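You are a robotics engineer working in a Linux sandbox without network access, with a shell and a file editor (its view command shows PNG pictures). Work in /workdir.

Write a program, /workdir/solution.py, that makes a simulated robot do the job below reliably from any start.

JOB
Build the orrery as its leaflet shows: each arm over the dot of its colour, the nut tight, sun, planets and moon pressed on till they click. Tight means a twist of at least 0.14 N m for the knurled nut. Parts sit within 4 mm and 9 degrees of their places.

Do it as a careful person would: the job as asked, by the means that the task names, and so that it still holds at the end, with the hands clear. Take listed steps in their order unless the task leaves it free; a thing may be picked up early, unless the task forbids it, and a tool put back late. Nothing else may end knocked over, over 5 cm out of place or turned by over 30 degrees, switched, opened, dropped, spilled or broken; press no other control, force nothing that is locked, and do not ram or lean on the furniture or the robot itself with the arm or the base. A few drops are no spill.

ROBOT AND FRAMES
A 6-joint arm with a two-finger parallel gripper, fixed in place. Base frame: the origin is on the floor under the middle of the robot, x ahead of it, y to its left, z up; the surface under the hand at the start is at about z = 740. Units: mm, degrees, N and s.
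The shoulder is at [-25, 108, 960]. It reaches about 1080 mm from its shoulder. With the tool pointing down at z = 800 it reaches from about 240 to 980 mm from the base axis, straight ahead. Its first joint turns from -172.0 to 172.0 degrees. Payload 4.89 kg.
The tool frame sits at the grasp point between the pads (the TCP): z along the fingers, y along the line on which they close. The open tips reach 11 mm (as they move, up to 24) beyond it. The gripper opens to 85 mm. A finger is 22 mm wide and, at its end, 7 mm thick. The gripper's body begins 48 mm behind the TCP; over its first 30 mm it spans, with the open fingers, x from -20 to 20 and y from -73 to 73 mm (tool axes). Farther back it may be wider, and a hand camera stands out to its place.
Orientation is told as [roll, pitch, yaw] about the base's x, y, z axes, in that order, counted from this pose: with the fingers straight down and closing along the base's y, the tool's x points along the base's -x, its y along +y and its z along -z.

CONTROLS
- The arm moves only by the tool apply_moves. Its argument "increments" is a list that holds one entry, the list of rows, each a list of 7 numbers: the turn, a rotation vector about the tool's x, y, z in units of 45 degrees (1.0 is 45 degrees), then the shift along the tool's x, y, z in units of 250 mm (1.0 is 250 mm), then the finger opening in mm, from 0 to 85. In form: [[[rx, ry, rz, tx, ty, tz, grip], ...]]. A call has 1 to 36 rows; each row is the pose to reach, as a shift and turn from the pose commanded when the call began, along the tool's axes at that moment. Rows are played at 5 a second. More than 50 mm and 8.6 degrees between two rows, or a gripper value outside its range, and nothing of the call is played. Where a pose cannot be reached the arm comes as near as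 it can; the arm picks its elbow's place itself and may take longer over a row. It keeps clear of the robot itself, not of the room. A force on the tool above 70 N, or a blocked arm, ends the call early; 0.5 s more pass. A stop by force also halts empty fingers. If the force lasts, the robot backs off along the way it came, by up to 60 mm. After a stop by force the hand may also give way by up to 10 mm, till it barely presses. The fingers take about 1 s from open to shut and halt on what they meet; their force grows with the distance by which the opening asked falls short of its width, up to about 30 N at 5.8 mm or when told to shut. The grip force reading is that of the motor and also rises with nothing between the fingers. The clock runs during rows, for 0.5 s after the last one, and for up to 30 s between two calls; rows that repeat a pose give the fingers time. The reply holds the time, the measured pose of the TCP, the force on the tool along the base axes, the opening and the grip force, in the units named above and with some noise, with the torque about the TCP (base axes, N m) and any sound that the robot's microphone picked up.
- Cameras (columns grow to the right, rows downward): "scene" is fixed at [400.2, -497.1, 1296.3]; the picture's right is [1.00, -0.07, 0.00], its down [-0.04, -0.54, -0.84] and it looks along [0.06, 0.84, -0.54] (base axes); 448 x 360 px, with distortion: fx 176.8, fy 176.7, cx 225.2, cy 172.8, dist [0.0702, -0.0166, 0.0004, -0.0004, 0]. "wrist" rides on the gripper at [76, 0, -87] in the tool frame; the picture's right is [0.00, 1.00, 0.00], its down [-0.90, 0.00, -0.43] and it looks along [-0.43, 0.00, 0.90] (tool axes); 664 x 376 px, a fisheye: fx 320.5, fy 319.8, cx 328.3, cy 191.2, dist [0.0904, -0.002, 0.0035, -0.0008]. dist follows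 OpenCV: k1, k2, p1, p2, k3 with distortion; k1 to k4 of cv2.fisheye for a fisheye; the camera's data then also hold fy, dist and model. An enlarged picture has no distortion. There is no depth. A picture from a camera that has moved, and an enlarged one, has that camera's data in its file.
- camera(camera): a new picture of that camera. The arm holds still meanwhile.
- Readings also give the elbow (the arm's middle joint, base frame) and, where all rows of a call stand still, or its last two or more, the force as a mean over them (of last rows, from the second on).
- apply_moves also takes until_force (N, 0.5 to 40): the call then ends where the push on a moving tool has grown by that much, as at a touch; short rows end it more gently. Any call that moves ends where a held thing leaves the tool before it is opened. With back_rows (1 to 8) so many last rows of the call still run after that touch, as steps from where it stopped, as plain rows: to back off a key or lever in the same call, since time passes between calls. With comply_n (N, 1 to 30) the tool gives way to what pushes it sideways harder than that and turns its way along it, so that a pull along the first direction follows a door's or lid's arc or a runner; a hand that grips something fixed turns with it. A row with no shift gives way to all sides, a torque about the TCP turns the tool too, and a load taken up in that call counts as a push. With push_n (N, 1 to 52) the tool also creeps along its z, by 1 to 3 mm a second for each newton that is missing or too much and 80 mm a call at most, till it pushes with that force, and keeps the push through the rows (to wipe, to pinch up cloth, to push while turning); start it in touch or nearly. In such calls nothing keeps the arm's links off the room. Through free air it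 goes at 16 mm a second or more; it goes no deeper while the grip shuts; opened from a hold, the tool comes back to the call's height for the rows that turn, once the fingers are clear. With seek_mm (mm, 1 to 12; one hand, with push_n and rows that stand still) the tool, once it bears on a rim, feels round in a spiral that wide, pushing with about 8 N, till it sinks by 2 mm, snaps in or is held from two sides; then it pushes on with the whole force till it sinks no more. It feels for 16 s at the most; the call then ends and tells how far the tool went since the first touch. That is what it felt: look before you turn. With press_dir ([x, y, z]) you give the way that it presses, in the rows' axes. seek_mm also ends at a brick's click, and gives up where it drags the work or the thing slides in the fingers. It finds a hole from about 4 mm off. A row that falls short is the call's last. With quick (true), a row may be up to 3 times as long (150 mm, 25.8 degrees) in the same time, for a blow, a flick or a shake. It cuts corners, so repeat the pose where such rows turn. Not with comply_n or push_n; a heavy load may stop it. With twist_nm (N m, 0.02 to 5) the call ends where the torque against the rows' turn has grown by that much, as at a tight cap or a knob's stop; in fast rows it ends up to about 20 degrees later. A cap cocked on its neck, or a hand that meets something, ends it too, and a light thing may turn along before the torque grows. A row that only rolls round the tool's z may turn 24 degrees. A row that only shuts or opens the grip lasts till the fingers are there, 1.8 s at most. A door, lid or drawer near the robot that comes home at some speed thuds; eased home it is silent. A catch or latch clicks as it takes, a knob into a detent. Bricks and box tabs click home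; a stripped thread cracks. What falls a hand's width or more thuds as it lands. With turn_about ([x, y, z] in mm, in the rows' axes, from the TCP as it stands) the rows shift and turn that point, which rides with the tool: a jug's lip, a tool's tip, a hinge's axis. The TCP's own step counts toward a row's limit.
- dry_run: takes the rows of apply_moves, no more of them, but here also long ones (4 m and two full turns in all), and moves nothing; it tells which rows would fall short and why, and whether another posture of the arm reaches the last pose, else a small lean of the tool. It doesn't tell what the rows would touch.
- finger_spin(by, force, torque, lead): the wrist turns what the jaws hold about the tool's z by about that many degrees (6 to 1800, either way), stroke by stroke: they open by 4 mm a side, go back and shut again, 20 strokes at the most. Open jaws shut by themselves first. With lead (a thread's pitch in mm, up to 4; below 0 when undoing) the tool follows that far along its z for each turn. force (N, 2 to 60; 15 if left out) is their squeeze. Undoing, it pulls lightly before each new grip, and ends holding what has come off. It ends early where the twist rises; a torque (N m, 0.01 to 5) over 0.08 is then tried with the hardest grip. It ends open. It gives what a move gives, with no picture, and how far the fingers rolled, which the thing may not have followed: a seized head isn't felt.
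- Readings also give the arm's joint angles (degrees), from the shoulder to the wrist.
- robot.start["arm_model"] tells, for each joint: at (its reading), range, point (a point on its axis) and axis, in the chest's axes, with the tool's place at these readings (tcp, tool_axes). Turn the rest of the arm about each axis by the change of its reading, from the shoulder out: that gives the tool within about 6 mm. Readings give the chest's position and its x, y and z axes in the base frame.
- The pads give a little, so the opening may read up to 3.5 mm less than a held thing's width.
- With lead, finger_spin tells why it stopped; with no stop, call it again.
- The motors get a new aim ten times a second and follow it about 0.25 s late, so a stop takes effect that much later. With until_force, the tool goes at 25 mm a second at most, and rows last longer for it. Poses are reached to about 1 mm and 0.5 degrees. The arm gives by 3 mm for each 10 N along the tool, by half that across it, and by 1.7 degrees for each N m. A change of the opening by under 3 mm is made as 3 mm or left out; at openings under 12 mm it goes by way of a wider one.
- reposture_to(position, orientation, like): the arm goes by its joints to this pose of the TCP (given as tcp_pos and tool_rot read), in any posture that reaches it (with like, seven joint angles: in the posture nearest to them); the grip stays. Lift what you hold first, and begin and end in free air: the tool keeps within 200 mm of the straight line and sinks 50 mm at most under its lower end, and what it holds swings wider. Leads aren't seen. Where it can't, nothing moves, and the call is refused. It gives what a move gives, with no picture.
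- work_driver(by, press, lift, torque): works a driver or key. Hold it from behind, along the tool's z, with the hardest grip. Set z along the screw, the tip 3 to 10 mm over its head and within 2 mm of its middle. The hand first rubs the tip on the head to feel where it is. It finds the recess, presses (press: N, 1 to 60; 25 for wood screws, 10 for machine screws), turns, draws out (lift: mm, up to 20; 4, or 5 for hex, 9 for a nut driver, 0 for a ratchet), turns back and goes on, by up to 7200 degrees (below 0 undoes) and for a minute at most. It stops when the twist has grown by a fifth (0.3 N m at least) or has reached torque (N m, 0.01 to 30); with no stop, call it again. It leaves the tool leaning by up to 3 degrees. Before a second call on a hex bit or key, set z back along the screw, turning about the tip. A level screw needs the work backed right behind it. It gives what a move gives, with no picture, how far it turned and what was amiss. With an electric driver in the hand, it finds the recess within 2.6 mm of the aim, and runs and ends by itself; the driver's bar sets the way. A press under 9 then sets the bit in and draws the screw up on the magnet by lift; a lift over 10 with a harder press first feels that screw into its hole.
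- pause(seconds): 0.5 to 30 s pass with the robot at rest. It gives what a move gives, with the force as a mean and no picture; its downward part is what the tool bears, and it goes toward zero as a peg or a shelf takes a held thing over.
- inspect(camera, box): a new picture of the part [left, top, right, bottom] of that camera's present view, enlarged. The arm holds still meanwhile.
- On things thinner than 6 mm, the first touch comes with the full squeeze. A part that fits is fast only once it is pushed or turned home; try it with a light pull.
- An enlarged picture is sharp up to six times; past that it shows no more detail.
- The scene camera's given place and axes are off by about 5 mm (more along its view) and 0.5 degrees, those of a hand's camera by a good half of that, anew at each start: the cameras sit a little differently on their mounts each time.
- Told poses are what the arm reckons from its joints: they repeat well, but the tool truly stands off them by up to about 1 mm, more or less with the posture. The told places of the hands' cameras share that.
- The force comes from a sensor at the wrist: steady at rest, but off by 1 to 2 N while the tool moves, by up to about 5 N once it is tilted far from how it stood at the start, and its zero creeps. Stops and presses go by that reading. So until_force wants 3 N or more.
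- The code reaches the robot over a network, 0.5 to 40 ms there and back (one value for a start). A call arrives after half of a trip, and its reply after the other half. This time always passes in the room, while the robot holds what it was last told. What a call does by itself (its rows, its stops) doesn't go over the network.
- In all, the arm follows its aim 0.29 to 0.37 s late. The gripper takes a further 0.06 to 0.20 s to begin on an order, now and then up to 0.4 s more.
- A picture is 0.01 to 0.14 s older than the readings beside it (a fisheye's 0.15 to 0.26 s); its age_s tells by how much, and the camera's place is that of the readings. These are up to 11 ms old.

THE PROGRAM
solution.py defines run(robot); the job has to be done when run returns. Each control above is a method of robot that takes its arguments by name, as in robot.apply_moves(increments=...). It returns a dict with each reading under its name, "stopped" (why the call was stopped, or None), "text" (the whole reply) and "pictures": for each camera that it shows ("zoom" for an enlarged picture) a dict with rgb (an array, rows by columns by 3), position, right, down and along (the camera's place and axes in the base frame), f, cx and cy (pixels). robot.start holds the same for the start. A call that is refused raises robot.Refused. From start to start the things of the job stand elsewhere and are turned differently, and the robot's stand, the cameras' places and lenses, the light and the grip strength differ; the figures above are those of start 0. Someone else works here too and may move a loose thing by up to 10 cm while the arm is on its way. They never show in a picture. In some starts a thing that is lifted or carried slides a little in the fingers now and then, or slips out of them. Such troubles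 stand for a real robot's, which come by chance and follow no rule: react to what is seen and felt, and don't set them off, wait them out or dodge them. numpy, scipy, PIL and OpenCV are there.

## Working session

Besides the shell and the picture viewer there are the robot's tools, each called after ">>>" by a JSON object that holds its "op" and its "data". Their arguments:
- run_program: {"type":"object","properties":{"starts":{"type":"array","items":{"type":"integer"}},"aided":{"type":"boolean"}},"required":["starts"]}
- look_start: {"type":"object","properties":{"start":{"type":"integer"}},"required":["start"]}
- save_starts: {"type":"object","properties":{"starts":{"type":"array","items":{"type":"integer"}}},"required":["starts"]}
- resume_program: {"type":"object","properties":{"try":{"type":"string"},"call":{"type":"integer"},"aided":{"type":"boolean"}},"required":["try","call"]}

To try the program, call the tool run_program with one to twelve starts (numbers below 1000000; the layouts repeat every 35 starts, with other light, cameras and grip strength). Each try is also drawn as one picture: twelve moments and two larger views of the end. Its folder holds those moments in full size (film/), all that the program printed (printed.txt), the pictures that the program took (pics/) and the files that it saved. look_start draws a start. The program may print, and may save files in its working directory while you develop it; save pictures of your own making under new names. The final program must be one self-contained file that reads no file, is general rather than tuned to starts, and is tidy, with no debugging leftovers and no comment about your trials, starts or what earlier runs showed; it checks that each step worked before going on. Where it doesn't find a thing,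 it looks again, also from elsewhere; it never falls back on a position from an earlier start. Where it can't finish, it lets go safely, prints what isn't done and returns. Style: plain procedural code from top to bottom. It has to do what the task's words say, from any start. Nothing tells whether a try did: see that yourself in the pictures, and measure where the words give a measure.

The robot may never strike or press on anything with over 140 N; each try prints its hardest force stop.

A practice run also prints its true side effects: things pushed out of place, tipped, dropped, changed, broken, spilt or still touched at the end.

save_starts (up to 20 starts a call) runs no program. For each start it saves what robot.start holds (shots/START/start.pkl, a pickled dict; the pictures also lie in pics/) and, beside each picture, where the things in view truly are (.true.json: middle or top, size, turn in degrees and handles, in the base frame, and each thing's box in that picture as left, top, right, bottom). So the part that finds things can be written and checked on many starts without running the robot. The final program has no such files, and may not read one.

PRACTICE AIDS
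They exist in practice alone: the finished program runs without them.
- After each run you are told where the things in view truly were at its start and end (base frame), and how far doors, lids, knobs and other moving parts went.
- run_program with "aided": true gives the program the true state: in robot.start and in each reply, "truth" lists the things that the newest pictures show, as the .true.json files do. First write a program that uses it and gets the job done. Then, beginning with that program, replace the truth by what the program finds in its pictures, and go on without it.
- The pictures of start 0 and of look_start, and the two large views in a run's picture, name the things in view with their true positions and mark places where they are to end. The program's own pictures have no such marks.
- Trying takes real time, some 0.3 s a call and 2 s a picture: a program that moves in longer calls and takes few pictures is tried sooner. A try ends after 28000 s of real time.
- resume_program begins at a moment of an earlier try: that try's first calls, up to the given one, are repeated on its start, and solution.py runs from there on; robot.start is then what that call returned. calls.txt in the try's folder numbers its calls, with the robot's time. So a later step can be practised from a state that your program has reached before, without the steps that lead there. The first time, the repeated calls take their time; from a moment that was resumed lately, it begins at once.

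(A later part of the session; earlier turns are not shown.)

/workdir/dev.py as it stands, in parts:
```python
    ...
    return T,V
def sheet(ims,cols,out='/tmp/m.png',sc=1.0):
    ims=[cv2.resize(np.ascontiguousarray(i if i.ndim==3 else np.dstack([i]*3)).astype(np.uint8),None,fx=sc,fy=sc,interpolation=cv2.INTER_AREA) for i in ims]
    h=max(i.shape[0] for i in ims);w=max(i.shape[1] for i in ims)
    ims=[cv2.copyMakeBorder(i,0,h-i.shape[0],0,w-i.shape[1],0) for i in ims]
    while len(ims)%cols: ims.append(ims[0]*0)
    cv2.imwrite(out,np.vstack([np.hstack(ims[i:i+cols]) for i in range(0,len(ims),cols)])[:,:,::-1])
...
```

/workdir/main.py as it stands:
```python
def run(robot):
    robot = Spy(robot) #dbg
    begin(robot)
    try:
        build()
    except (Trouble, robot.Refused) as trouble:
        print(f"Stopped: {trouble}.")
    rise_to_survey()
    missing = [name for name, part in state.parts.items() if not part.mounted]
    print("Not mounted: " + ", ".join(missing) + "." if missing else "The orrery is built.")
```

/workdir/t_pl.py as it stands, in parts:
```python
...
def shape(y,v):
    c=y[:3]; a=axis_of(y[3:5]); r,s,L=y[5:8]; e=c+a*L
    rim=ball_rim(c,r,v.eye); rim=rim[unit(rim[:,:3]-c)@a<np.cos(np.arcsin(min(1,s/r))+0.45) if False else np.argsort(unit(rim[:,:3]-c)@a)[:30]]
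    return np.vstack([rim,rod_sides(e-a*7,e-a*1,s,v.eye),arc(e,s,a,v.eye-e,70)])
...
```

```bash
cd /workdir; grep -vE 'ready\?|survey' runs/018_start3/log.txt | cut -c1-150 | awk '$1<600' | sed 's/  */ /g'
```

```text
13 calibrate [636.5 283.5 14.6] [-2.6 -1.8 1.2 -0.2 -0. -0.2] 0.10
50 see sun 0.62 [706.8 223.4 755.9] 106.28
50 take sun cost 9.4 lean 0 42.00 [709.8 218.2 771.1]
54 set down sun cost 0.9 [588.5 91.5 757.3]
57 see held 1.00 [-0.1 -0.3 0.2] [-0.3 0.6 2.1]
59 touch [ 0.1 0.4 -1.6]
64 see sun 0.98 [588.5 91.8 755.4] 105.49
64 take sun cost 0.8 lean 60 47.00 [588.3 79. 763.4]
68 set down sun cost 0.3 [588.5 91.5 767.6]
71 see held 1.00 [ 0.6 -0.1 0.2] [-0.1 0.3 0.2]
73 touch [-0. -0.3 -0.6]
78 see sun 0.99 [588.3 91. 766.7] 0.00
82 see purple planet 0.11 [512.5 362.6 746.3] 85.92
82 see purple planet 0.29 [518.4 413.7 748.9] 76.62
82 see purple planet not there [512.5 363.5 749.9]
91 see purple planet 0.18 [511.7 362.5 745.7] 107.49
91 see purple planet 0.24 [518.7 414.5 752.5] 69.88
91 see purple planet not there [509.5 364.5 749.9]
95 see purple planet 0.23 [533.6 461.7 770.8] 109.89
95 see purple planet 0.13 [540.7 483. 771.9] 108.92
95 see purple planet not there [535.5 442.5 749.9]
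99 see purple planet 0.21 [512.6 362.7 749.7] 80.11
99 see purple planet 0.26 [518.4 413.4 751.7] 76.67
99 see purple planet not there [512.5 363.5 749.9]
104 see purple planet 0.95 [580.5 154.8 760.3] 0.00
108 see orange planet 0.84 [637.6 -87.7 753.4] 67.76
108 Orange planet: it is hemmed in, so others go first.
112 see red planet 0.99 [747.5 -56.4 747.2] 82.26
112 take red planet cost 4.4 lean 0 27.00 [752.2 -60.1 765.7]
116 set down red planet cost 0.5 [600.5 31.5 748.3]
119 see held 0.86 [ 3.6 -0. -8.1] [ 0.2 32.5 -0.3]
121 touch [0.2 0.1 0.7]
126 see red planet 0.95 [599.2 37. 746.7] 81.99
126 take red planet cost 0.6 lean 44 27.00 [606.4 31.3 766.5]
130 set down red planet cost 0.2 [600.5 31.5 757.6]
133 see held 1.00 [-0.4 -0.3 1. ] [-0. 0.4 0.1]
135 touch [-0.4 -0.3 -0.9]
140 see red planet 0.95 [599. 30.7 757. ] 0.00
145 see blue planet 0.89 [926.4 120.1 749.7] 76.12
145 take blue planet cost 0.3 lean 31 32.00 [925.6 125.3 767.8]
149 set down blue planet cost 0.7 [888.5 139.5 760.1]
152 see held 1.00 [0.1 0. 1.1] [ 0.3 0.8 -0.7]
154 Blue planet: the table was not felt under the part.
154 set down blue planet cost 0.5 [888.5 187.5 760.1]
157 see held 0.98 [-0.1 0.4 0.4] [ 0. 0.2 -0. ]
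159 touch [ 1.3 -1.1 -0.8]
164 see moon 0.93 [825.6 256. 745.2] 87.50
164 take moon cost 0.1 lean 0 23.00 [825.6 256. 765.8]
168 set down moon cost 0.7 [828.5 211.5 746.7]
172 see held 0.60 [-0.3 -0.3 1.2] [ 0. 1.4 -0.5]
174 touch [-0.3 -0.5 -2.4]
179 see moon 0.75 [828.3 211.6 745.1] 91.56
179 take moon cost 1.7 lean 47 23.00 [824.3 202.3 766.1]
183 set down moon cost 0.4 [516.5 151.5 755.6]
186 see held 0.89 [ 0.7 -0.1 0.1] [-0.6 -3.4 1.4]
188 touch [ 0.2 0.2 -0.6]
193 see moon 0.92 [516.3 151.9 754.6] 0.00
198 see green planet 0.89 [905.4 69. 748.7] 77.62
198 take green planet cost 6.8 lean 0 31.00 [910.9 71.4 765.6]
202 set down green planet cost 0.2 [828.5 199.5 750.1]
205 see held 0.98 [-0.1 -0.3 0.4] [0. 0.2 0.1]
207 touch [ 0.1 -0. -1.9]
212 see green planet 0.99 [828.3 199.9 749.4] 76.73
212 take green planet cost 0.0 lean 39 31.00 [825.9 207. 767.2]
216 set down green planet cost 0.0 [828.5 199.5 759.6]
219 see held 1.00 [-0.1 -0.2 1.5] [ 0.1 1. -0.1]
221 touch [-0.5 0.2 -1. ]
226 see green planet 0.78 [827.8 198.7 759.2] 0.00
230 see black planet 0.81 [720.5 361.7 745.4] 83.47
230 take black planet cost 0.5 lean 0 25.00 [720.5 361.7 765.8]
234 set down black planet cost 0.4 [696.5 523.5 747.8]
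237 see held 0.73 [-0.7 0.4 -0.1] [ 0. -4.8 -0.5]
239 touch [ 0.6 -0.2 -2.6]
244 see black planet 0.73 [696.9 524. 745.8] 85.84
244 take black planet cost 1.2 lean 41 25.00 [700.1 516.6 767. ]
248 set down black planet cost 0.0 [696.5 523.5 756.6]
251 see held 0.89 [ 0.5 -0.5 0.7] [-0.3 0.6 0.8]
253 touch [ 0.5 -0.2 -0.7]
258 see black planet 0.92 [696.7 524.2 755.4] 0.00
262 see orange planet 0.97 [637.2 -86.6 753.5] 68.29
262 take orange planet cost 21.2 lean 30 41.00 [635. -80.9 768.2]
266 set down orange planet cost 0.1 [624.5 -52.5 754.7]
267 !! stopped in row 6: the held thing left the tool; the commanded pose is now the measured one [629.8, -68.0, 875.3] 0.00
267 Orange planet: the orange planet is no longer in the fingers.
273 see orange planet 0.93 [619.6 -67.4 753. ] 76.97
273 take orange planet cost 1.1 lean 47 41.00 [624.9 -59.4 765.7]
277 set down orange planet cost 0.0 [624.5 -52.5 764.6]
280 see held 0.98 [ 0.8 -0.1 0.3] [-0.2 0.3 0.2]
282 touch [ 0.1 0.3 -0.9]
287 see orange planet 0.68 [623.9 -52.3 764.7] 0.00
291 see blue planet 0.88 [888.7 187.1 759.5] 0.00
295 see black arm 0.97 [792.1 310.6 739.2] 0.00
295 take black arm cost 0.0 lean 0 37.00 [792.1 310.6 769.2]
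299 set down black arm cost 0.5 [456.5 391.5 740. ]
302 see held 1.00 [ 0.1 -0.1 -0. ] [-0. 0.1 -0.1]
304 touch [-0.5 -0.3 -0.6]
309 see black arm 0.98 [456.2 391.4 739.3] 0.00
313 see gear 1.00 [ 686.2 -114.7 739.5] 0.00
313 take gear cost 0.5 lean 18 65.00 [ 685.9 -114.6 764.7]
317 mount plan gear 0.07
319 see dial 0.97 [-0.2 -0.3 -0. ]
321 see held 0.96 [-0.3 0. -0.2] [ 0.2 0.1 -0.5]
324 enter -4.90 [ 0.2 -0.8 -0.7]
330 see purple arm 0.77 [502.4 336.6 739.4] 0.00
330 take purple arm cost 1.8 lean 24 37.00 [493.1 339.6 768.2]
334 mount plan purple arm 1.22
336 see dial 0.91 [0.4 0.4 0. ]
338 see held 1.00 [ 0.3 0.2 -0.7] [ 0. 0.3 -0.1]
341 enter -9.91 [-0.8 0.2 0.1]
342 push -0.43 [-1.3 -0.1 0.8]
347 see orange arm 0.67 [492.6 491.4 739. ] 0.00
347 take orange arm cost 1.8 lean 24 37.00 [487.6 499.7 768.2]
351 mount plan orange arm 1.25
354 see dial 0.94 [-0.7 0.1 0. ]
356 see held 1.00 [ 1. 0. -0.7] [-0.2 0.8 -0.1]
359 enter -8.54 [-0.3 0.4 -0.7]
360 push -0.01 [-0.1 1.1 1.3]
365 see red arm 0.91 [394. 535. 739.4] 0.00
365 take red arm cost 1.6 lean 12 37.00 [397.6 531.5 769.2]
369 mount plan red arm 1.32
371 see dial 0.89 [ 0.3 -0.2 -0.1]
373 see held 0.98 [-0.3 0.3 -0.2] [-0.2 -0.4 1.6]
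376 enter -7.73 [ 0.2 0. -0.3]
377 push -0.72 [-0.4 -0.2 1.9]
379 Blue arm: the hand met something on its way down.
383 see blue arm 0.88 [396.1 265.3 739.8] 0.00
383 take blue arm cost 1.2 lean 0 37.00 [396.1 265.3 769.2]
387 mount plan blue arm 1.23
389 see dial 0.83 [ 0.1 -0.1 -0. ]
391 see held 1.00 [ 0.6 -0.4 2.4] [1.1 0.1 0.9]
394 enter -8.00 [ 0.1 -0.1 -0.3]
395 push -0.60 [-0.4 -0.1 2.2]
397 Green arm: the hand met something on its way down.
401 see green arm 0.93 [749.1 477.2 739.1] 0.00
401 take green arm cost 0.7 lean 0 37.00 [749.1 477.2 769.2]
405 mount plan green arm 0.66
407 see dial 0.77 [-0.2 0.3 0.1]
409 see held 0.98 [-0.1 0.3 -0.4] [-0.2 0.3 0.3]
412 enter -8.29 [ 0.1 -0.2 -0.1]
413 push -0.39 [-0.7 -0.1 3.5]
415 Black arm: the hand met something on its way down.
419 see black arm 0.91 [456. 391. 739.2] 0.00
419 take black arm cost 0.3 lean 0 37.00 [456. 391. 769.2]
423 mount plan black arm 0.26
425 see dial 0.72 [ 0.1 -0.3 -0. ]
428 see held 0.95 [ 0.6 0.4 -0.3] [ 0. 0.1 -0.4]
431 enter -7.97 [ 0.3 -0.1 -0.2]
432 push -0.37 [-1.2 -0.3 4.9]
438 see nut 0.67 [585.9 512.9 739.7] 0.00
438 take nut cost 0.8 lean 0 38.00 [585.9 512.9 765.9]
442 mount plan nut 0.78
444 see dial 0.72 [0.1 0.3 0. ]
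447 see held 0.98 [ 0.6 -0.5 0. ] [-0.1 0.2 0. ]
449 nut 869.62 [-0.1 -0.4 -0.1]
450 spin 866.61 None
452 spin 864.92 None
454 spin 863.52 the twist at the wrist rose to the torque asked for
458 see black planet 0.92 [696.8 523.9 756.2] 0.00
458 take black planet cost 0.2 lean 0 25.00 [696.8 523.9 775.1]
462 mount plan black planet 0.24
466 see pin 0.97 [-4.2 1.5 -0.4]
468 see held 0.89 [-0.4 0.1 1. ] [ 0.2 -0.4 0. ]
470 on pin [ -0.1 -0.5 -10.2] [ 0. -0.6 1.9] 
476 press 12 [ 0.2 0.3 -10.7] [-0.3 -1.4 9.6] 
477 heard snap
477 press 20 [ 0.6 -1. -12.4] [-1.8 -4.3 17.6] snap
482 see green planet 0.99 [827.8 199.2 758.8] 0.00
482 take green planet cost 0.2 lean 0 31.00 [827.8 199.2 775.2]
486 mount plan green planet 0.23
490 see pin 0.95 [ 0.7 0.4 -1. ]
492 see held 1.00 [-0.7 -0.1 0.2] [-1.2 -0. -0. ]
494 on pin [-0.4 -0.1 -9.7] [-0.7 0.6 1.8] 
500 press 12 [ 0.4 0.8 -11.4] [-1.8 1.4 9.4] 
501 heard snap
501 press 20 [ -0.6 1.7 -13.2] [-3.6 3.4 17.3] snap
506 see moon 0.95 [516.1 151.4 754.6] 0.00
506 take moon cost 0.7 lean 0 23.00 [516.1 151.4 774.3]
510 mount plan moon 0.71
515 see pin 0.98 [ 0.5 -0.3 -1. ]
517 see held 0.91 [-0.3 0.2 0.5] [ 0.3 -0.3 0. ]
519 on pin [ 1.5 -0.1 -8.2] [ 0.8 -0.1 1.7] 
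525 heard snap
525 press 12 [ 1.4 0.2 -16.1] [2.2 0.4 7.5] snap
530 see blue planet 0.96 [888.7 187.2 759.4] 0.00
530 take blue planet cost 0.2 lean 0 32.00 [888.7 187.2 775.7]
535 mount plan blue planet 0.24
540 see pin 0.95 [-2.6 -1.4 -3. ]
543 see held 0.98 [-0.6 -0.2 0.9] [-0.2 0.1 0. ]
545 on pin [ 0.5 0.1 -9.3] [0.9 0. 2.1] 
551 press 12 [ 1. 0.3 -10.9] [0.1 0. 9.2] 
552 heard snap
552 press 20 [ 2.4 0.4 -12.8] [ 3.5 0.7 16.9] snap
557 see red planet 0.98 [598.7 30.7 757.2] 0.00
557 take red planet cost 0.4 lean 0 27.00 [598.7 30.7 775.2]
561 mount plan red planet 0.24
565 see pin 0.98 [1.7 0.5 1.1]
567 see held 0.98 [0.4 0.6 0.1] [ 1.5 -0. -0. ]
569 on pin [-0.4 0. -6.3] [-1.9 -0.7 2. ] 
575 press 12 [ 0.6 -0.1 -15.3] [-2.5 -1.1 7.4] 
576 press 20 [ -0.5 -0.1 -17. ] [-6.7 -2.3 17.7] 
577 press 28 [ -1.2 -0.7 -18.4] [-11.1 -3.1 25.5] 
578 press 36 [ -2.1 -1.3 -20.5] [-15.4 -5. 33.3] 
579 press 44 [ -3. -1.4 -22.1] [-19.6 -7. 41.7] 
580 press 52 [ -3.6 -1.5 -23.5] [-23.4 -7.3 50. ] 
581 Red planet: the red planet did not click.
587 see red planet 0.22 [535.9 257.1 807.5] 0.00
587 see red planet 0.29 [547.8 176.9 702.8] 110.57
587 see red planet not there [539. 258.4 894.4]
595 see red planet 0.25 [529.1 229.1 797.8] 0.00
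595 see red planet not there [553. 173.4 758.2]
599 see red planet not there [550. 156.4 747.2]
```

View /workdir/runs/018_start3/film.png

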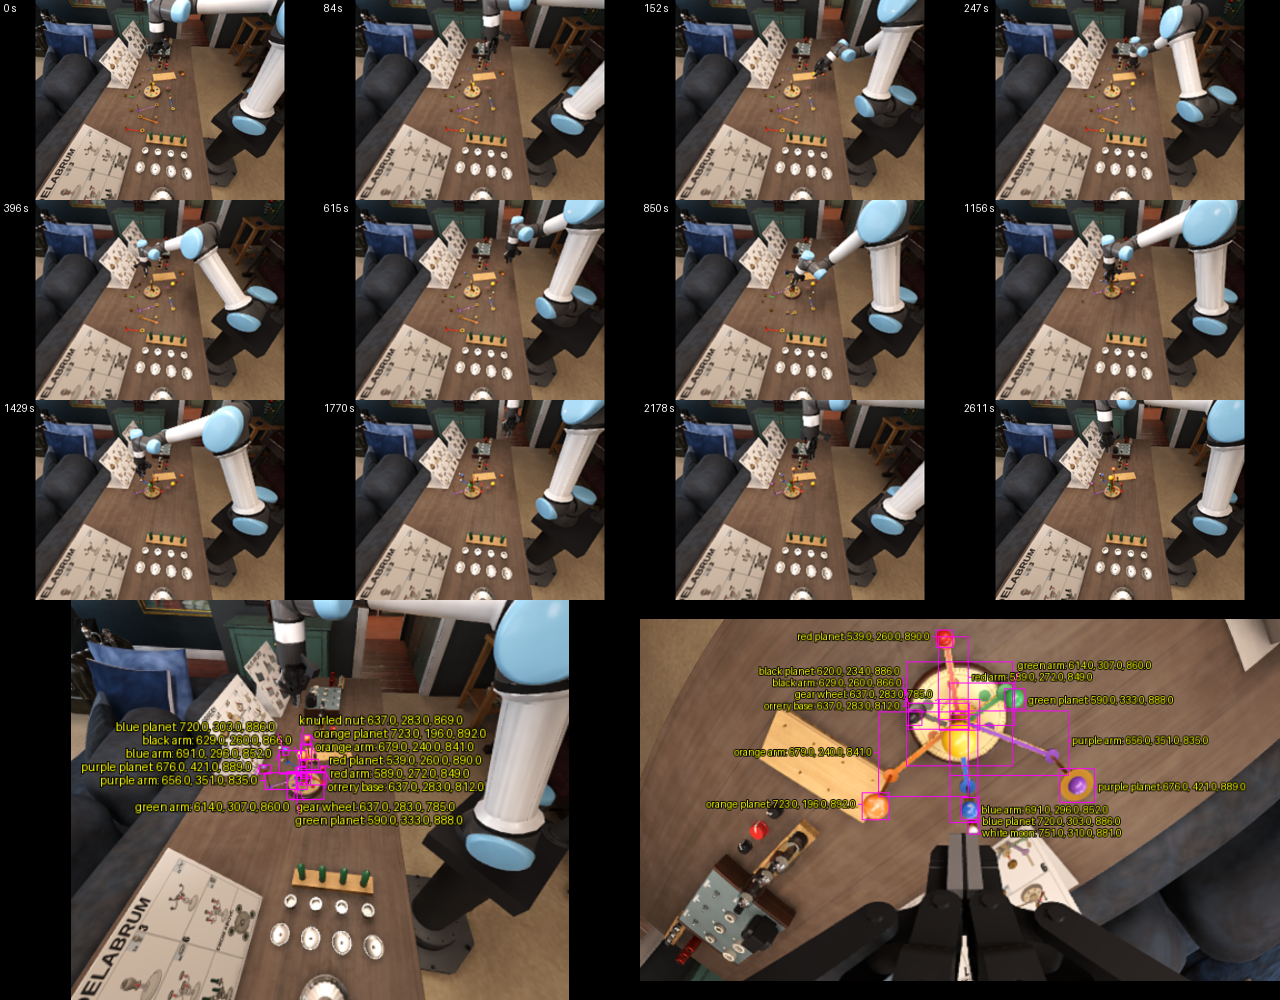

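```bash
cd /workdir && grep -E 'survey' runs/018_start3/log.txt | head -16 | cut -c1-80 | sed 's/  */ /g' | tr '\n' ';'; echo; grep -vE 'ready\?|survey|not there|see (red|purple) planet 0.[0-4]' runs/018_start3/log.txt | cut -c1-150 | awk '$1>830' | sed 's/  */ /g'; ls runs/018_start3/pics | wc -l; cat > mm.py <<'E'
import sys,cv2,numpy as np,glob
fs=sum([sorted(glob.glob(a)) for a in sys.argv[3:]],[]); cols=int(sys.argv[1]); sc=float(sys.argv[2]); T=[]
for f in fs:
    im=cv2.imread(f); cv2.putText(im,f.split('/')[-1][:24],(5,22),0,.7,(0,255,255),2)
    T+=[im[:,i:i+500] for i in range(0,im.shape[1],500)] if f.endswith('jpg') and im.shape[0]==500 else [im]
T=[cv2.resize(t,None,fx=sc,fy=sc,interpolation=cv2.INTER_AREA) for t in T]; h=max(t.shape[0] for t in T); w=max(t.shape[1] for t in T)
T=[cv2.copyMakeBorder(t,0,h-t.shape[0],0,w-t.shape[1],0) for t in T]
while len(T)%cols: T.append(T[0]*0)
cv2.imwrite('/tmp/m.png',np.vstack([np.hstack(T[i:i+cols]) for i in range(0,len(T),cols)]))
E
R=runs/018_start3; python mm.py 5 .7 $R/n0565* $R/n0567* $R/n0587_red_planet_not* $R/n0119* $R/n0050* $R/n0108*
```

```text
44 survey gear [ 686.5 -114.5 740. ];44 survey purple arm [502.5 336.5 740. ];44 survey orange arm [492.5 491.5 740. ];44 survey red arm [393.5 534.5 740. ];44 survey blue arm [396.5 264.5 740. ];44 survey green arm [748.5 477.5 740. ];44 survey black arm [791.5 310.5 740. ];44 survey nut [585.5 513.5 740. ];44 survey black planet [720.5 359.5 746.3];44 survey green planet [906.5 69.5 749. ];44 survey moon [824.5 257.5 745.4];44 survey blue planet [926.5 121.5 749.5];44 survey red planet [748.5 -56.5 747.2];44 survey orange planet [636.5 -86.5 753.5];44 survey purple planet [512.5 363.5 749.9];44 survey sun [706.5 223.5 756.2];
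832 Red planet: the red planet is not to be seen.
836 see orange planet 0.99 [623.9 -51.7 764.1] 0.00
836 take orange planet cost 0.1 lean 0 41.00 [623.9 -51.7 779.8]
840 mount plan orange planet 0.06
844 see pin 0.98 [ 0.3 -0.5 -0.7]
846 see held 1.00 [ 0.2 -0. 0.1] [ 0.1 -0.1 0. ]
848 on pin [ 0.2 -0.6 -9.5] [ 0.3 -0.7 0.9] 
854 press 12 [ 1.3 -0.9 -15.7] [ 1.3 -1.4 7.6] 
855 heard snap
855 press 20 [ 2.3 -1.4 -18.3] [ 3.2 -3.3 16.5] snap
862 see purple planet 0.89 [580.5 154.8 760.4] 0.00
862 take purple planet cost 0.8 lean 0 51.00 [580.5 154.8 775. ]
866 mount plan purple planet 0.06
870 see pin 0.95 [ 1.5 -0.2 -0.3]
872 see held 1.00 [-0.7 0.3 1.3] [ 1.2 -0.8 0. ]
874 on pin [-0.2 1.4 -5.1] [0.2 1.2 2.2] 
880 press 12 [ 0.8 0.2 -15.9] [-0.2 2.2 7.2] 
881 press 20 [ 1.4 1.9 -19.4] [ 0.1 3.9 15.9] 
882 press 28 [ 1.5 2.8 -21.6] [ 1.1 7.7 24.5] 
883 press 36 [ 1.9 3.8 -24.1] [ 0.9 9.7 32.6] 
884 press 44 [ 2.3 4.8 -26.1] [ 0.1 11.7 41.3] 
885 press 52 [ 2.8 5.1 -27.4] [ 0.6 13.8 49. ] 
886 Purple planet: the purple planet did not click.
969 Purple planet: the purple planet is not to be seen.
1025 Purple planet: the purple planet is not to be seen.
1089 Purple planet: the purple planet is not to be seen.
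1153 Purple planet: the purple planet is not to be seen.
1159 see sun 0.98 [588.5 90.8 766.9] 0.00
1159 take sun cost 0.0 lean 0 47.00 [588.5 90.8 782.1]
1163 mount plan sun 0.07
1167 see pin 0.84 [ 0.4 -0.1 -0.3]
1169 see held 1.00 [-0.2 -0.4 0.2] [ 0.1 -0.1 0. ]
1171 on pin [-0.2 0. -8.6] [-0.3 -0.4 2.4] 
1177 press 12 [ 0.6 0.2 -9.4] [-1.4 -0.3 10.7] 
1178 heard snap
1178 press 20 [ 0.3 -0. -10.4] [-3.5 -1.1 18.4] snap
1180 Not mounted: red planet, purple planet.
884
```

View /tmp/m.png

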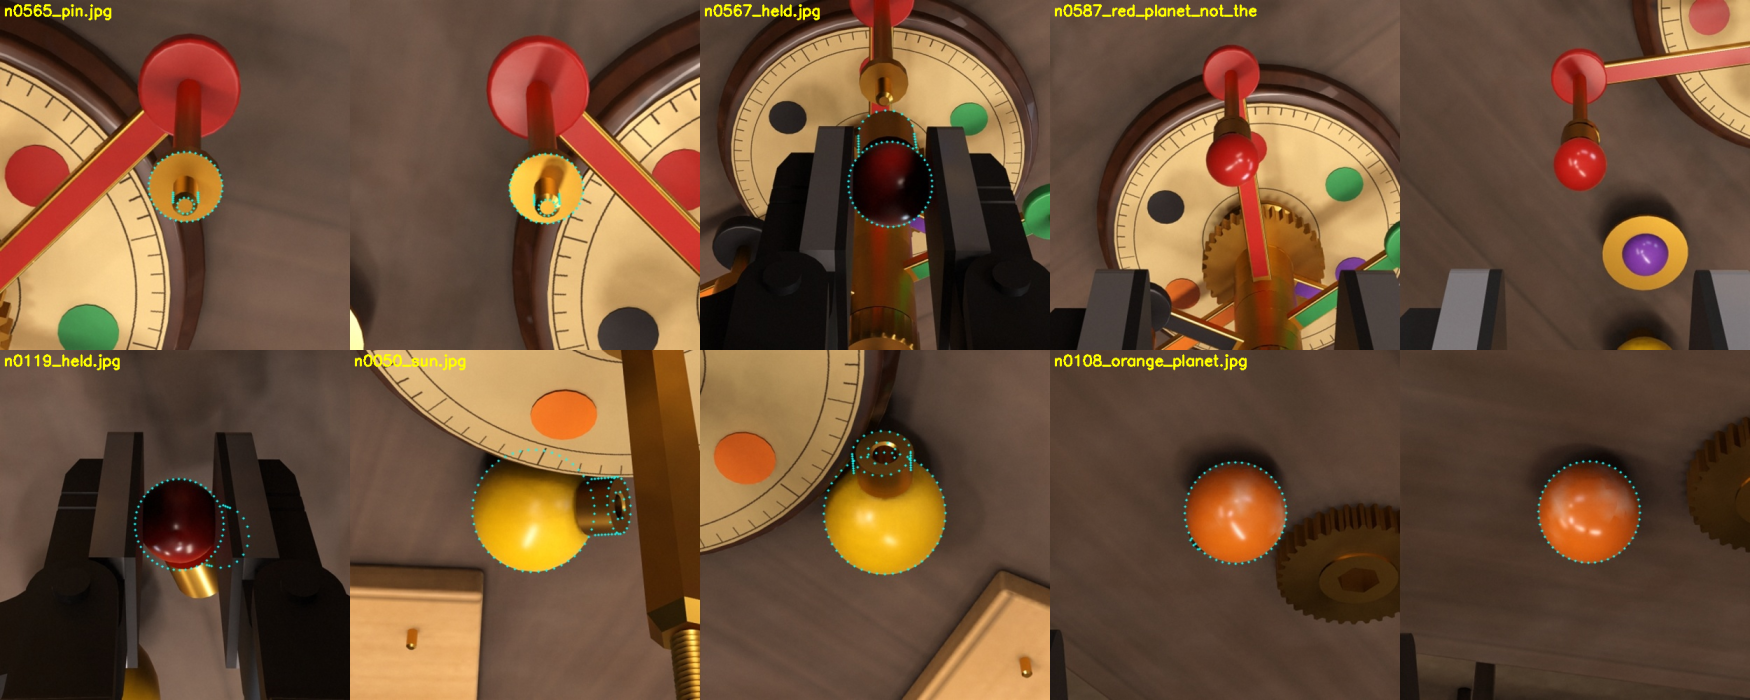

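```bash
cd /workdir && ls && wc -l src/*.py main.py && cat src/a_head.py src/b_geom.py src/c_arm.py src/d_cam.py
```

```text
base.pkl
build.py
cal1.py
collect.py
dev.py
devlog.py
explore1.py
fake.py
lib.py
m1.py
m2.py
m3.py
m4.py
main.py
mh.py
mm.py
mont.py
mot.py
mount.pkl
pics
runs
shots
show.py
solution.py
src
start0
t_base.py
t_col.py
t_det.py
t_fit.py
t_hex.py
t_map.py
t_pl.py
t_reach.py
   39 src/a_head.py
   47 src/b_geom.py
  123 src/c_arm.py
   95 src/d_cam.py
  196 src/e_fit.py
  101 src/f_base.py
  231 src/g_parts.py
  129 src/h_map.py
   69 src/i_move.py
  190 src/j_find.py
  150 src/k_grip.py
  226 src/l_mount.py
   54 src/y_begin.py
   10 main.py
 1660 total
"""Builds the orrery: gear, six arms, nut, then sun, planets and moon.

Lengths are in mm and angles in degrees, in the robot's base frame. A pose of the tool is a
position p and a matrix R whose columns are the tool's axes.
"""
from functools import lru_cache
from types import SimpleNamespace as Record

import cv2
import numpy as np
from scipy import ndimage
from scipy.optimize import least_squares, linear_sum_assignment
from scipy.spatial.transform import Rotation

UP = np.array([0.0, 0.0, 1.0])
TOOL_DOWN = np.diag([-1.0, 1.0, -1.0])

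TABLE = 740.0
DIAL, SEAT, HEX_TOP, PIN_TOP, THREAD_TOP = TABLE + np.array([23.0, 40.0, 125.0, 142.0, 145.0])
DOT_CIRCLE, DOT_RADIUS = 47.0, 8.5
HUB_RADIUS, HOLE_FLATS, BAR_HEIGHT = 13.0, 12.4, 4.0
SLEEVE, PIN_LENGTH = 9.6, 8.5

# The arms in the leaflet's order: how far out their posts stand, and how high they are.
ARMS = {"purple": (142.0, 92.0), "orange": (122.0, 80.0), "red": (102.0, 68.0),
        "blue": (88.0, 56.0), "green": (68.0, 43.0), "black": (52.0, 31.0)}
MOON_POST = 116.0
# The spheres: colour and radius of the ball.
SPHERES = {"black planet": ("black", 7.0), "green planet": ("green", 10.0), "moon": ("white", 6.0),
           "blue planet": ("blue", 10.5), "red planet": ("red", 8.0), "orange planet": ("orange", 15.0),
           "purple planet": ("purple", 11.0), "sun": ("yellow", 18.0)}

state = Record()


class Trouble(Exception):
    """A step that did not work; the text says why."""


# ---------------------------------------------------------------- geometry

def unit(v):
    v = np.asarray(v, float)
    return v / np.maximum(np.linalg.norm(v, axis=-1, keepdims=True), 1e-12)


def length(v):
    return np.linalg.norm(v, axis=-1)


def heading(degrees):
    """The level unit vector(s) at this bearing."""
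    a = np.radians(degrees)
    return np.stack([np.cos(a), np.sin(a), np.zeros_like(a)], -1)


def bearing(v):
    return np.degrees(np.arctan2(v[1], v[0]))


def wrapped(degrees, period=360.0):
    return (degrees + period / 2) % period - period / 2


def turn(axis, degrees):
    return Rotation.from_rotvec(unit(axis) * degrees, degrees=True).as_matrix()


def angle_between(a, b):
    return np.degrees(np.arccos(np.clip(unit(a) @ unit(b), -1, 1)))


def swing(a, b):
    """The smallest rotation that takes direction a to direction b."""
    return turn(np.cross(a, b), angle_between(a, b))


def at_height(p, z):
    return np.array([p[0], p[1], z], float)


def tool_frame(yaw, lean=0.0):
    """Fingers down, the camera looking towards yaw; a positive lean takes the camera up over the tips."""
    return turn(UP, yaw) @ turn([0, 1, 0], lean) @ TOOL_DOWN


# ---------------------------------------------------------------- the arm

def read_arm_model(start):
    """Link lengths and joint ranges of the arm."""
    model = start["arm_model"]
    point = np.array(model["point"]) + start["chest position"]
    side = np.array(model["axis"][1])
    down = np.array(model["tool_axes"])[:, 2]
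    wrist = point[6] + down * ((point[5] - point[6]) @ down)

    def flat(v):
        return length(v - side * (v @ side))

    return Record(origin=point[0], upper=flat(point[3] - point[1]), fore=flat(point[4] - point[3]),
                  knuckle=flat(wrist - point[4]), offset=(wrist - point[0]) @ side,
                  inset=(wrist - point[4]) @ side,
                  hand=length(np.array(model["tcp"]) + start["chest position"] - wrist),
                  ranges=np.array(model["range"])[[0, 1, 3, 4, 5, 6]])


def posture(p, R):
    """Joint angles for a pose, the slack left in reach, and points along the wrist and forearm."""
    arm, z = state.arm, R[:, 2]
    wrist = p - arm.hand * z
    v = wrist - arm.origin
    pan = bearing(v) - np.degrees(np.arcsin(min(1.0, arm.offset / max(length(v[:2]), 1e-6))))
    out, side = heading(pan), heading(pan + 90)
    ahead = unit(np.cross(z, side))
    knuckle = wrist - arm.knuckle * ahead
    far, high = (knuckle - arm.origin) @ out, knuckle[2] - arm.origin[2]
    span = np.hypot(far, high)
    bend = np.arccos(np.clip((span ** 2 - arm.upper ** 2 - arm.fore ** 2) / (2 * arm.upper * arm.fore), -1, 1))
    lift = np.arctan2(far, high) - np.arctan2(arm.fore * np.sin(bend), arm.upper + arm.fore * np.cos(bend))
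    pitch = np.degrees(lift + bend - np.arctan2(ahead @ out, ahead[2])) + 90
    roll = np.degrees(np.arctan2(np.cross(ahead, -R[:, 0]) @ z, -R[:, 0] @ ahead))
    joints = np.array([pan, np.degrees(lift), np.degrees(bend), pitch, angle_between(z, side), roll])
    elbow = arm.origin + arm.upper * (np.sin(lift) * out + np.cos(lift) * UP) + (arm.offset - arm.inset) * side
    return Record(joints=joints, slack=arm.upper + arm.fore - span, ahead=ahead,
                  chain=np.array([wrist, knuckle, knuckle - arm.inset * side, elbow]))


def reachable(p, R, slack=6.0):
    pose = posture(p, R)
    low, high = state.arm.ranges.T
    margin = np.array([3, 3, 3, 3, 3, 2.5])
    return bool(pose.slack > slack and np.all(pose.joints > low + margin)
                and np.all(pose.joints < high - margin) and 18 < pose.joints[4] < 162)


def between(p0, R0, p1, R1, share):
    """A pose on the straight way between two poses, on which the last joint turns evenly."""
    p = p0 + (p1 - p0) * share
    R = turn(np.cross(R0[:, 2], R1[:, 2]), angle_between(R0[:, 2], R1[:, 2]) * share) @ R0
    roll = posture(p0, R0).joints[5] * (1 - share) + posture(p1, R1).joints[5] * share
    return p, turn(R[:, 2], roll - posture(p, R).joints[5]) @ R


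def take_readings(reply, asked=None):
    """Notes a reply, and where the arm now aims: near the asked pose if it got there, else where it stands."""
    state.reply = reply
    state.p = np.array(reply["tcp_pos"], float)
    state.R = Rotation.from_euler("xyz", reply["tool_rot"], degrees=True).as_matrix() @ TOOL_DOWN
    state.width = reply["grip_width"]
    state.force = np.array(reply.get("mean force", reply["ft_force"]), float)
    state.heard += str(reply.get("heard", ""))
    state.aim = state.p, state.R
    if asked is not None and length(asked[0] - state.p) < 1.6:
        slip = Rotation.from_matrix(state.R @ asked[1].T).as_rotvec()
        state.aim = asked[0] + 0.25 * (state.p - asked[0]), Rotation.from_rotvec(0.4 * slip).as_matrix() @ asked[1]
    return reply


def play(poses, **options):
    """Plays poses, one a row. Tells whether all of them were played."""
    p0, R0 = state.aim
    rows = [[*Rotation.from_matrix(R0.T @ R).as_rotvec(degrees=True) / 45, *R0.T @ (p - p0) / 250, state.grip]
            for p, R in poses]
    if "press_dir" in options:
        options["press_dir"] = (R0.T @ options["press_dir"]).tolist()
    reply = state.robot.apply_moves(increments=[np.array(rows).tolist()], **options)
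    done = not reply["stopped"] and "out of reach" not in reply["text"]
    take_readings(reply, poses[-1] if done and "push_n" not in options and "comply_n" not in options else None)
    part = state.held
    if part and state.width < 0.5 * part.width:
        part.at, state.held = at_height(state.p, TABLE), None
        raise Trouble(f"the {part.name} is no longer in the fingers")
    return done


def straight_way(p0, R0, p1, R1, step):
    """Poses on the way between two poses, both included, at most step mm and one row's turn apart."""
    count = max(1, int(np.ceil(length(p1 - p0) / step)))
    while True:
        poses = [between(p0, R0, p1, R1, i / count) for i in range(count + 1)]
        largest = np.degrees(max(Rotation.from_matrix(a[1].T @ b[1]).magnitude() for a, b in zip(poses, poses[1:])))
        if largest < 7.8:
            return poses
        count = int(count * largest / 7.8) + 1


def follow(poses, **options):
    """Plays any number of poses and comes to rest at the last. Tells whether it got there."""
    return all(play(poses[i:i + 34] + poses[i:i + 34][-1:] * 2, **options) for i in range(0, len(poses), 34))


def move(p, R=None, step=45.0, **options):
    return follow(straight_way(*state.aim, p, state.aim[1] if R is None else R, step)[1:], **options)


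def stand(rows, **options):
    return play([state.aim] * rows, **options)


def set_grip(width):
    state.grip = float(np.clip(width, 0, 85))
    stand(2)


def tip_reach(width):
    """How far the fingertips stand out beyond the tool's point at this opening."""
    return np.sqrt(57.5 ** 2 - (width / 2 - 5.5) ** 2) - 33.0


# ---------------------------------------------------------------- pictures

def as_view(picture):
    """A picture with its camera's place, corrected for how the camera sits on its mount."""
    view = Record(rgb=picture["rgb"], told=picture, centre=np.array([picture["cx"], picture["cy"]]),
                  focal=np.array([picture["f"], picture.get("fy", picture["f"])]),
                  dist=picture.get("dist"), p=state.p, R=state.R, width=state.width)
    remount(view, state.mount)
    return view


def remount(view, mount):
    axes = np.array([view.told["right"], view.told["down"], view.told["along"]], float).T
    view.eye = view.told["position"] + axes @ mount[:3]
    view.axes = axes @ Rotation.from_rotvec(mount[3:], degrees=True).as_matrix()


def fisheye_radius(angle, k):
    return angle * (1 + angle ** 2 * (k[0] + angle ** 2 * (k[1] + angle ** 2 * (k[2] + angle ** 2 * k[3]))))


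def project(view, points):
    """Pixels (column, row) of points."""
    v = (points - view.eye) @ view.axes
    if view.dist is None:
        return v[..., :2] / np.maximum(v[..., 2:], 1e-3) * view.focal + view.centre
    off = np.maximum(length(v[..., :2]), 1e-9)
    radius = fisheye_radius(np.minimum(np.arctan2(off, v[..., 2]), 1.4), view.dist)
    return v[..., :2] * (radius / off)[..., None] * view.focal + view.centre


def rays(view, pixels):
    """Unit directions in which pixels look."""
    flat = (np.asarray(pixels, float) - view.centre) / view.focal
    off = np.maximum(length(flat), 1e-9)
    if view.dist is not None:
        angles = np.linspace(0, 1.4, 400)
        flat = flat * (np.tan(np.interp(off, fisheye_radius(angles, view.dist), angles)) / off)[..., None]
    return unit(np.concatenate([flat, np.ones_like(flat[..., :1])], -1) @ view.axes.T)


def on_level(view, pixels, z):
    """The points at height z that pixels show."""
    d = rays(view, pixels)
    return view.eye + d * ((z - view.eye[2]) / np.minimum(d[..., 2:], -1e-3))


def sample(image, pixels):
    """Image values at pixels, which may lie between whole ones."""
    flat = np.asarray(pixels, np.float32).reshape(-1, 2)
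    padded = np.resize(flat, (-(-len(flat) // 1024) * 1024, 2)).reshape(-1, 1024, 2)
    values = cv2.remap(image, padded, None, cv2.INTER_LINEAR, borderMode=cv2.BORDER_REPLICATE)
    return values.reshape(-1, *image.shape[2:])[:len(flat)].reshape(*np.shape(pixels)[:-1], *image.shape[2:])


def in_picture(view, pixels, margin=0.0):
    size = np.array(view.rgb.shape[1::-1])
    return np.all((pixels >= margin) & (pixels <= size - 1 - margin), -1)


def read_camera(start):
    """The wrist camera's lens and its told place on the tool."""
    view = as_view(start["pictures"]["wrist"])
    return Record(centre=view.centre, focal=view.focal, dist=view.dist, rgb=view.rgb,
                  eye=state.R.T @ (view.eye - state.p), axes=state.R.T @ view.axes)


def camera_at(p, R):
    """The wrist camera as it would stand with the tool at this pose."""
    lens = state.lens
    return Record(centre=lens.centre, focal=lens.focal, dist=lens.dist, rgb=lens.rgb,
                  eye=p + R @ lens.eye, axes=R @ lens.axes)


def wide_view():
    return as_view(state.robot.camera(camera="wrist")["pictures"]["wrist"])


def close_view(point, radius):
    """An enlarged picture of all within radius of a point."""
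    camera = camera_at(state.p, state.R)
    half = min(max(camera.focal[0] * radius / length(point - camera.eye), 40), 185)
    size = np.array(camera.rgb.shape[1::-1])
    middle = np.clip(project(camera, point), half, size - half)
    box = [int(round(v)) for v in (*(middle - half), *(middle + half))]
    return as_view(state.robot.inspect(camera="wrist", box=box)["pictures"]["zoom"])


def viewing_pose(point, distance, yaw, lean, raised=0.0):
    """The pose from which the camera sees point, raised by so many degrees from the picture's middle."""
    R = tool_frame(yaw, lean)
    sight = state.lens.axes @ [0, -np.sin(np.radians(raised)), np.cos(np.radians(raised))]
    return point - R @ (state.lens.eye + sight * distance), R
```

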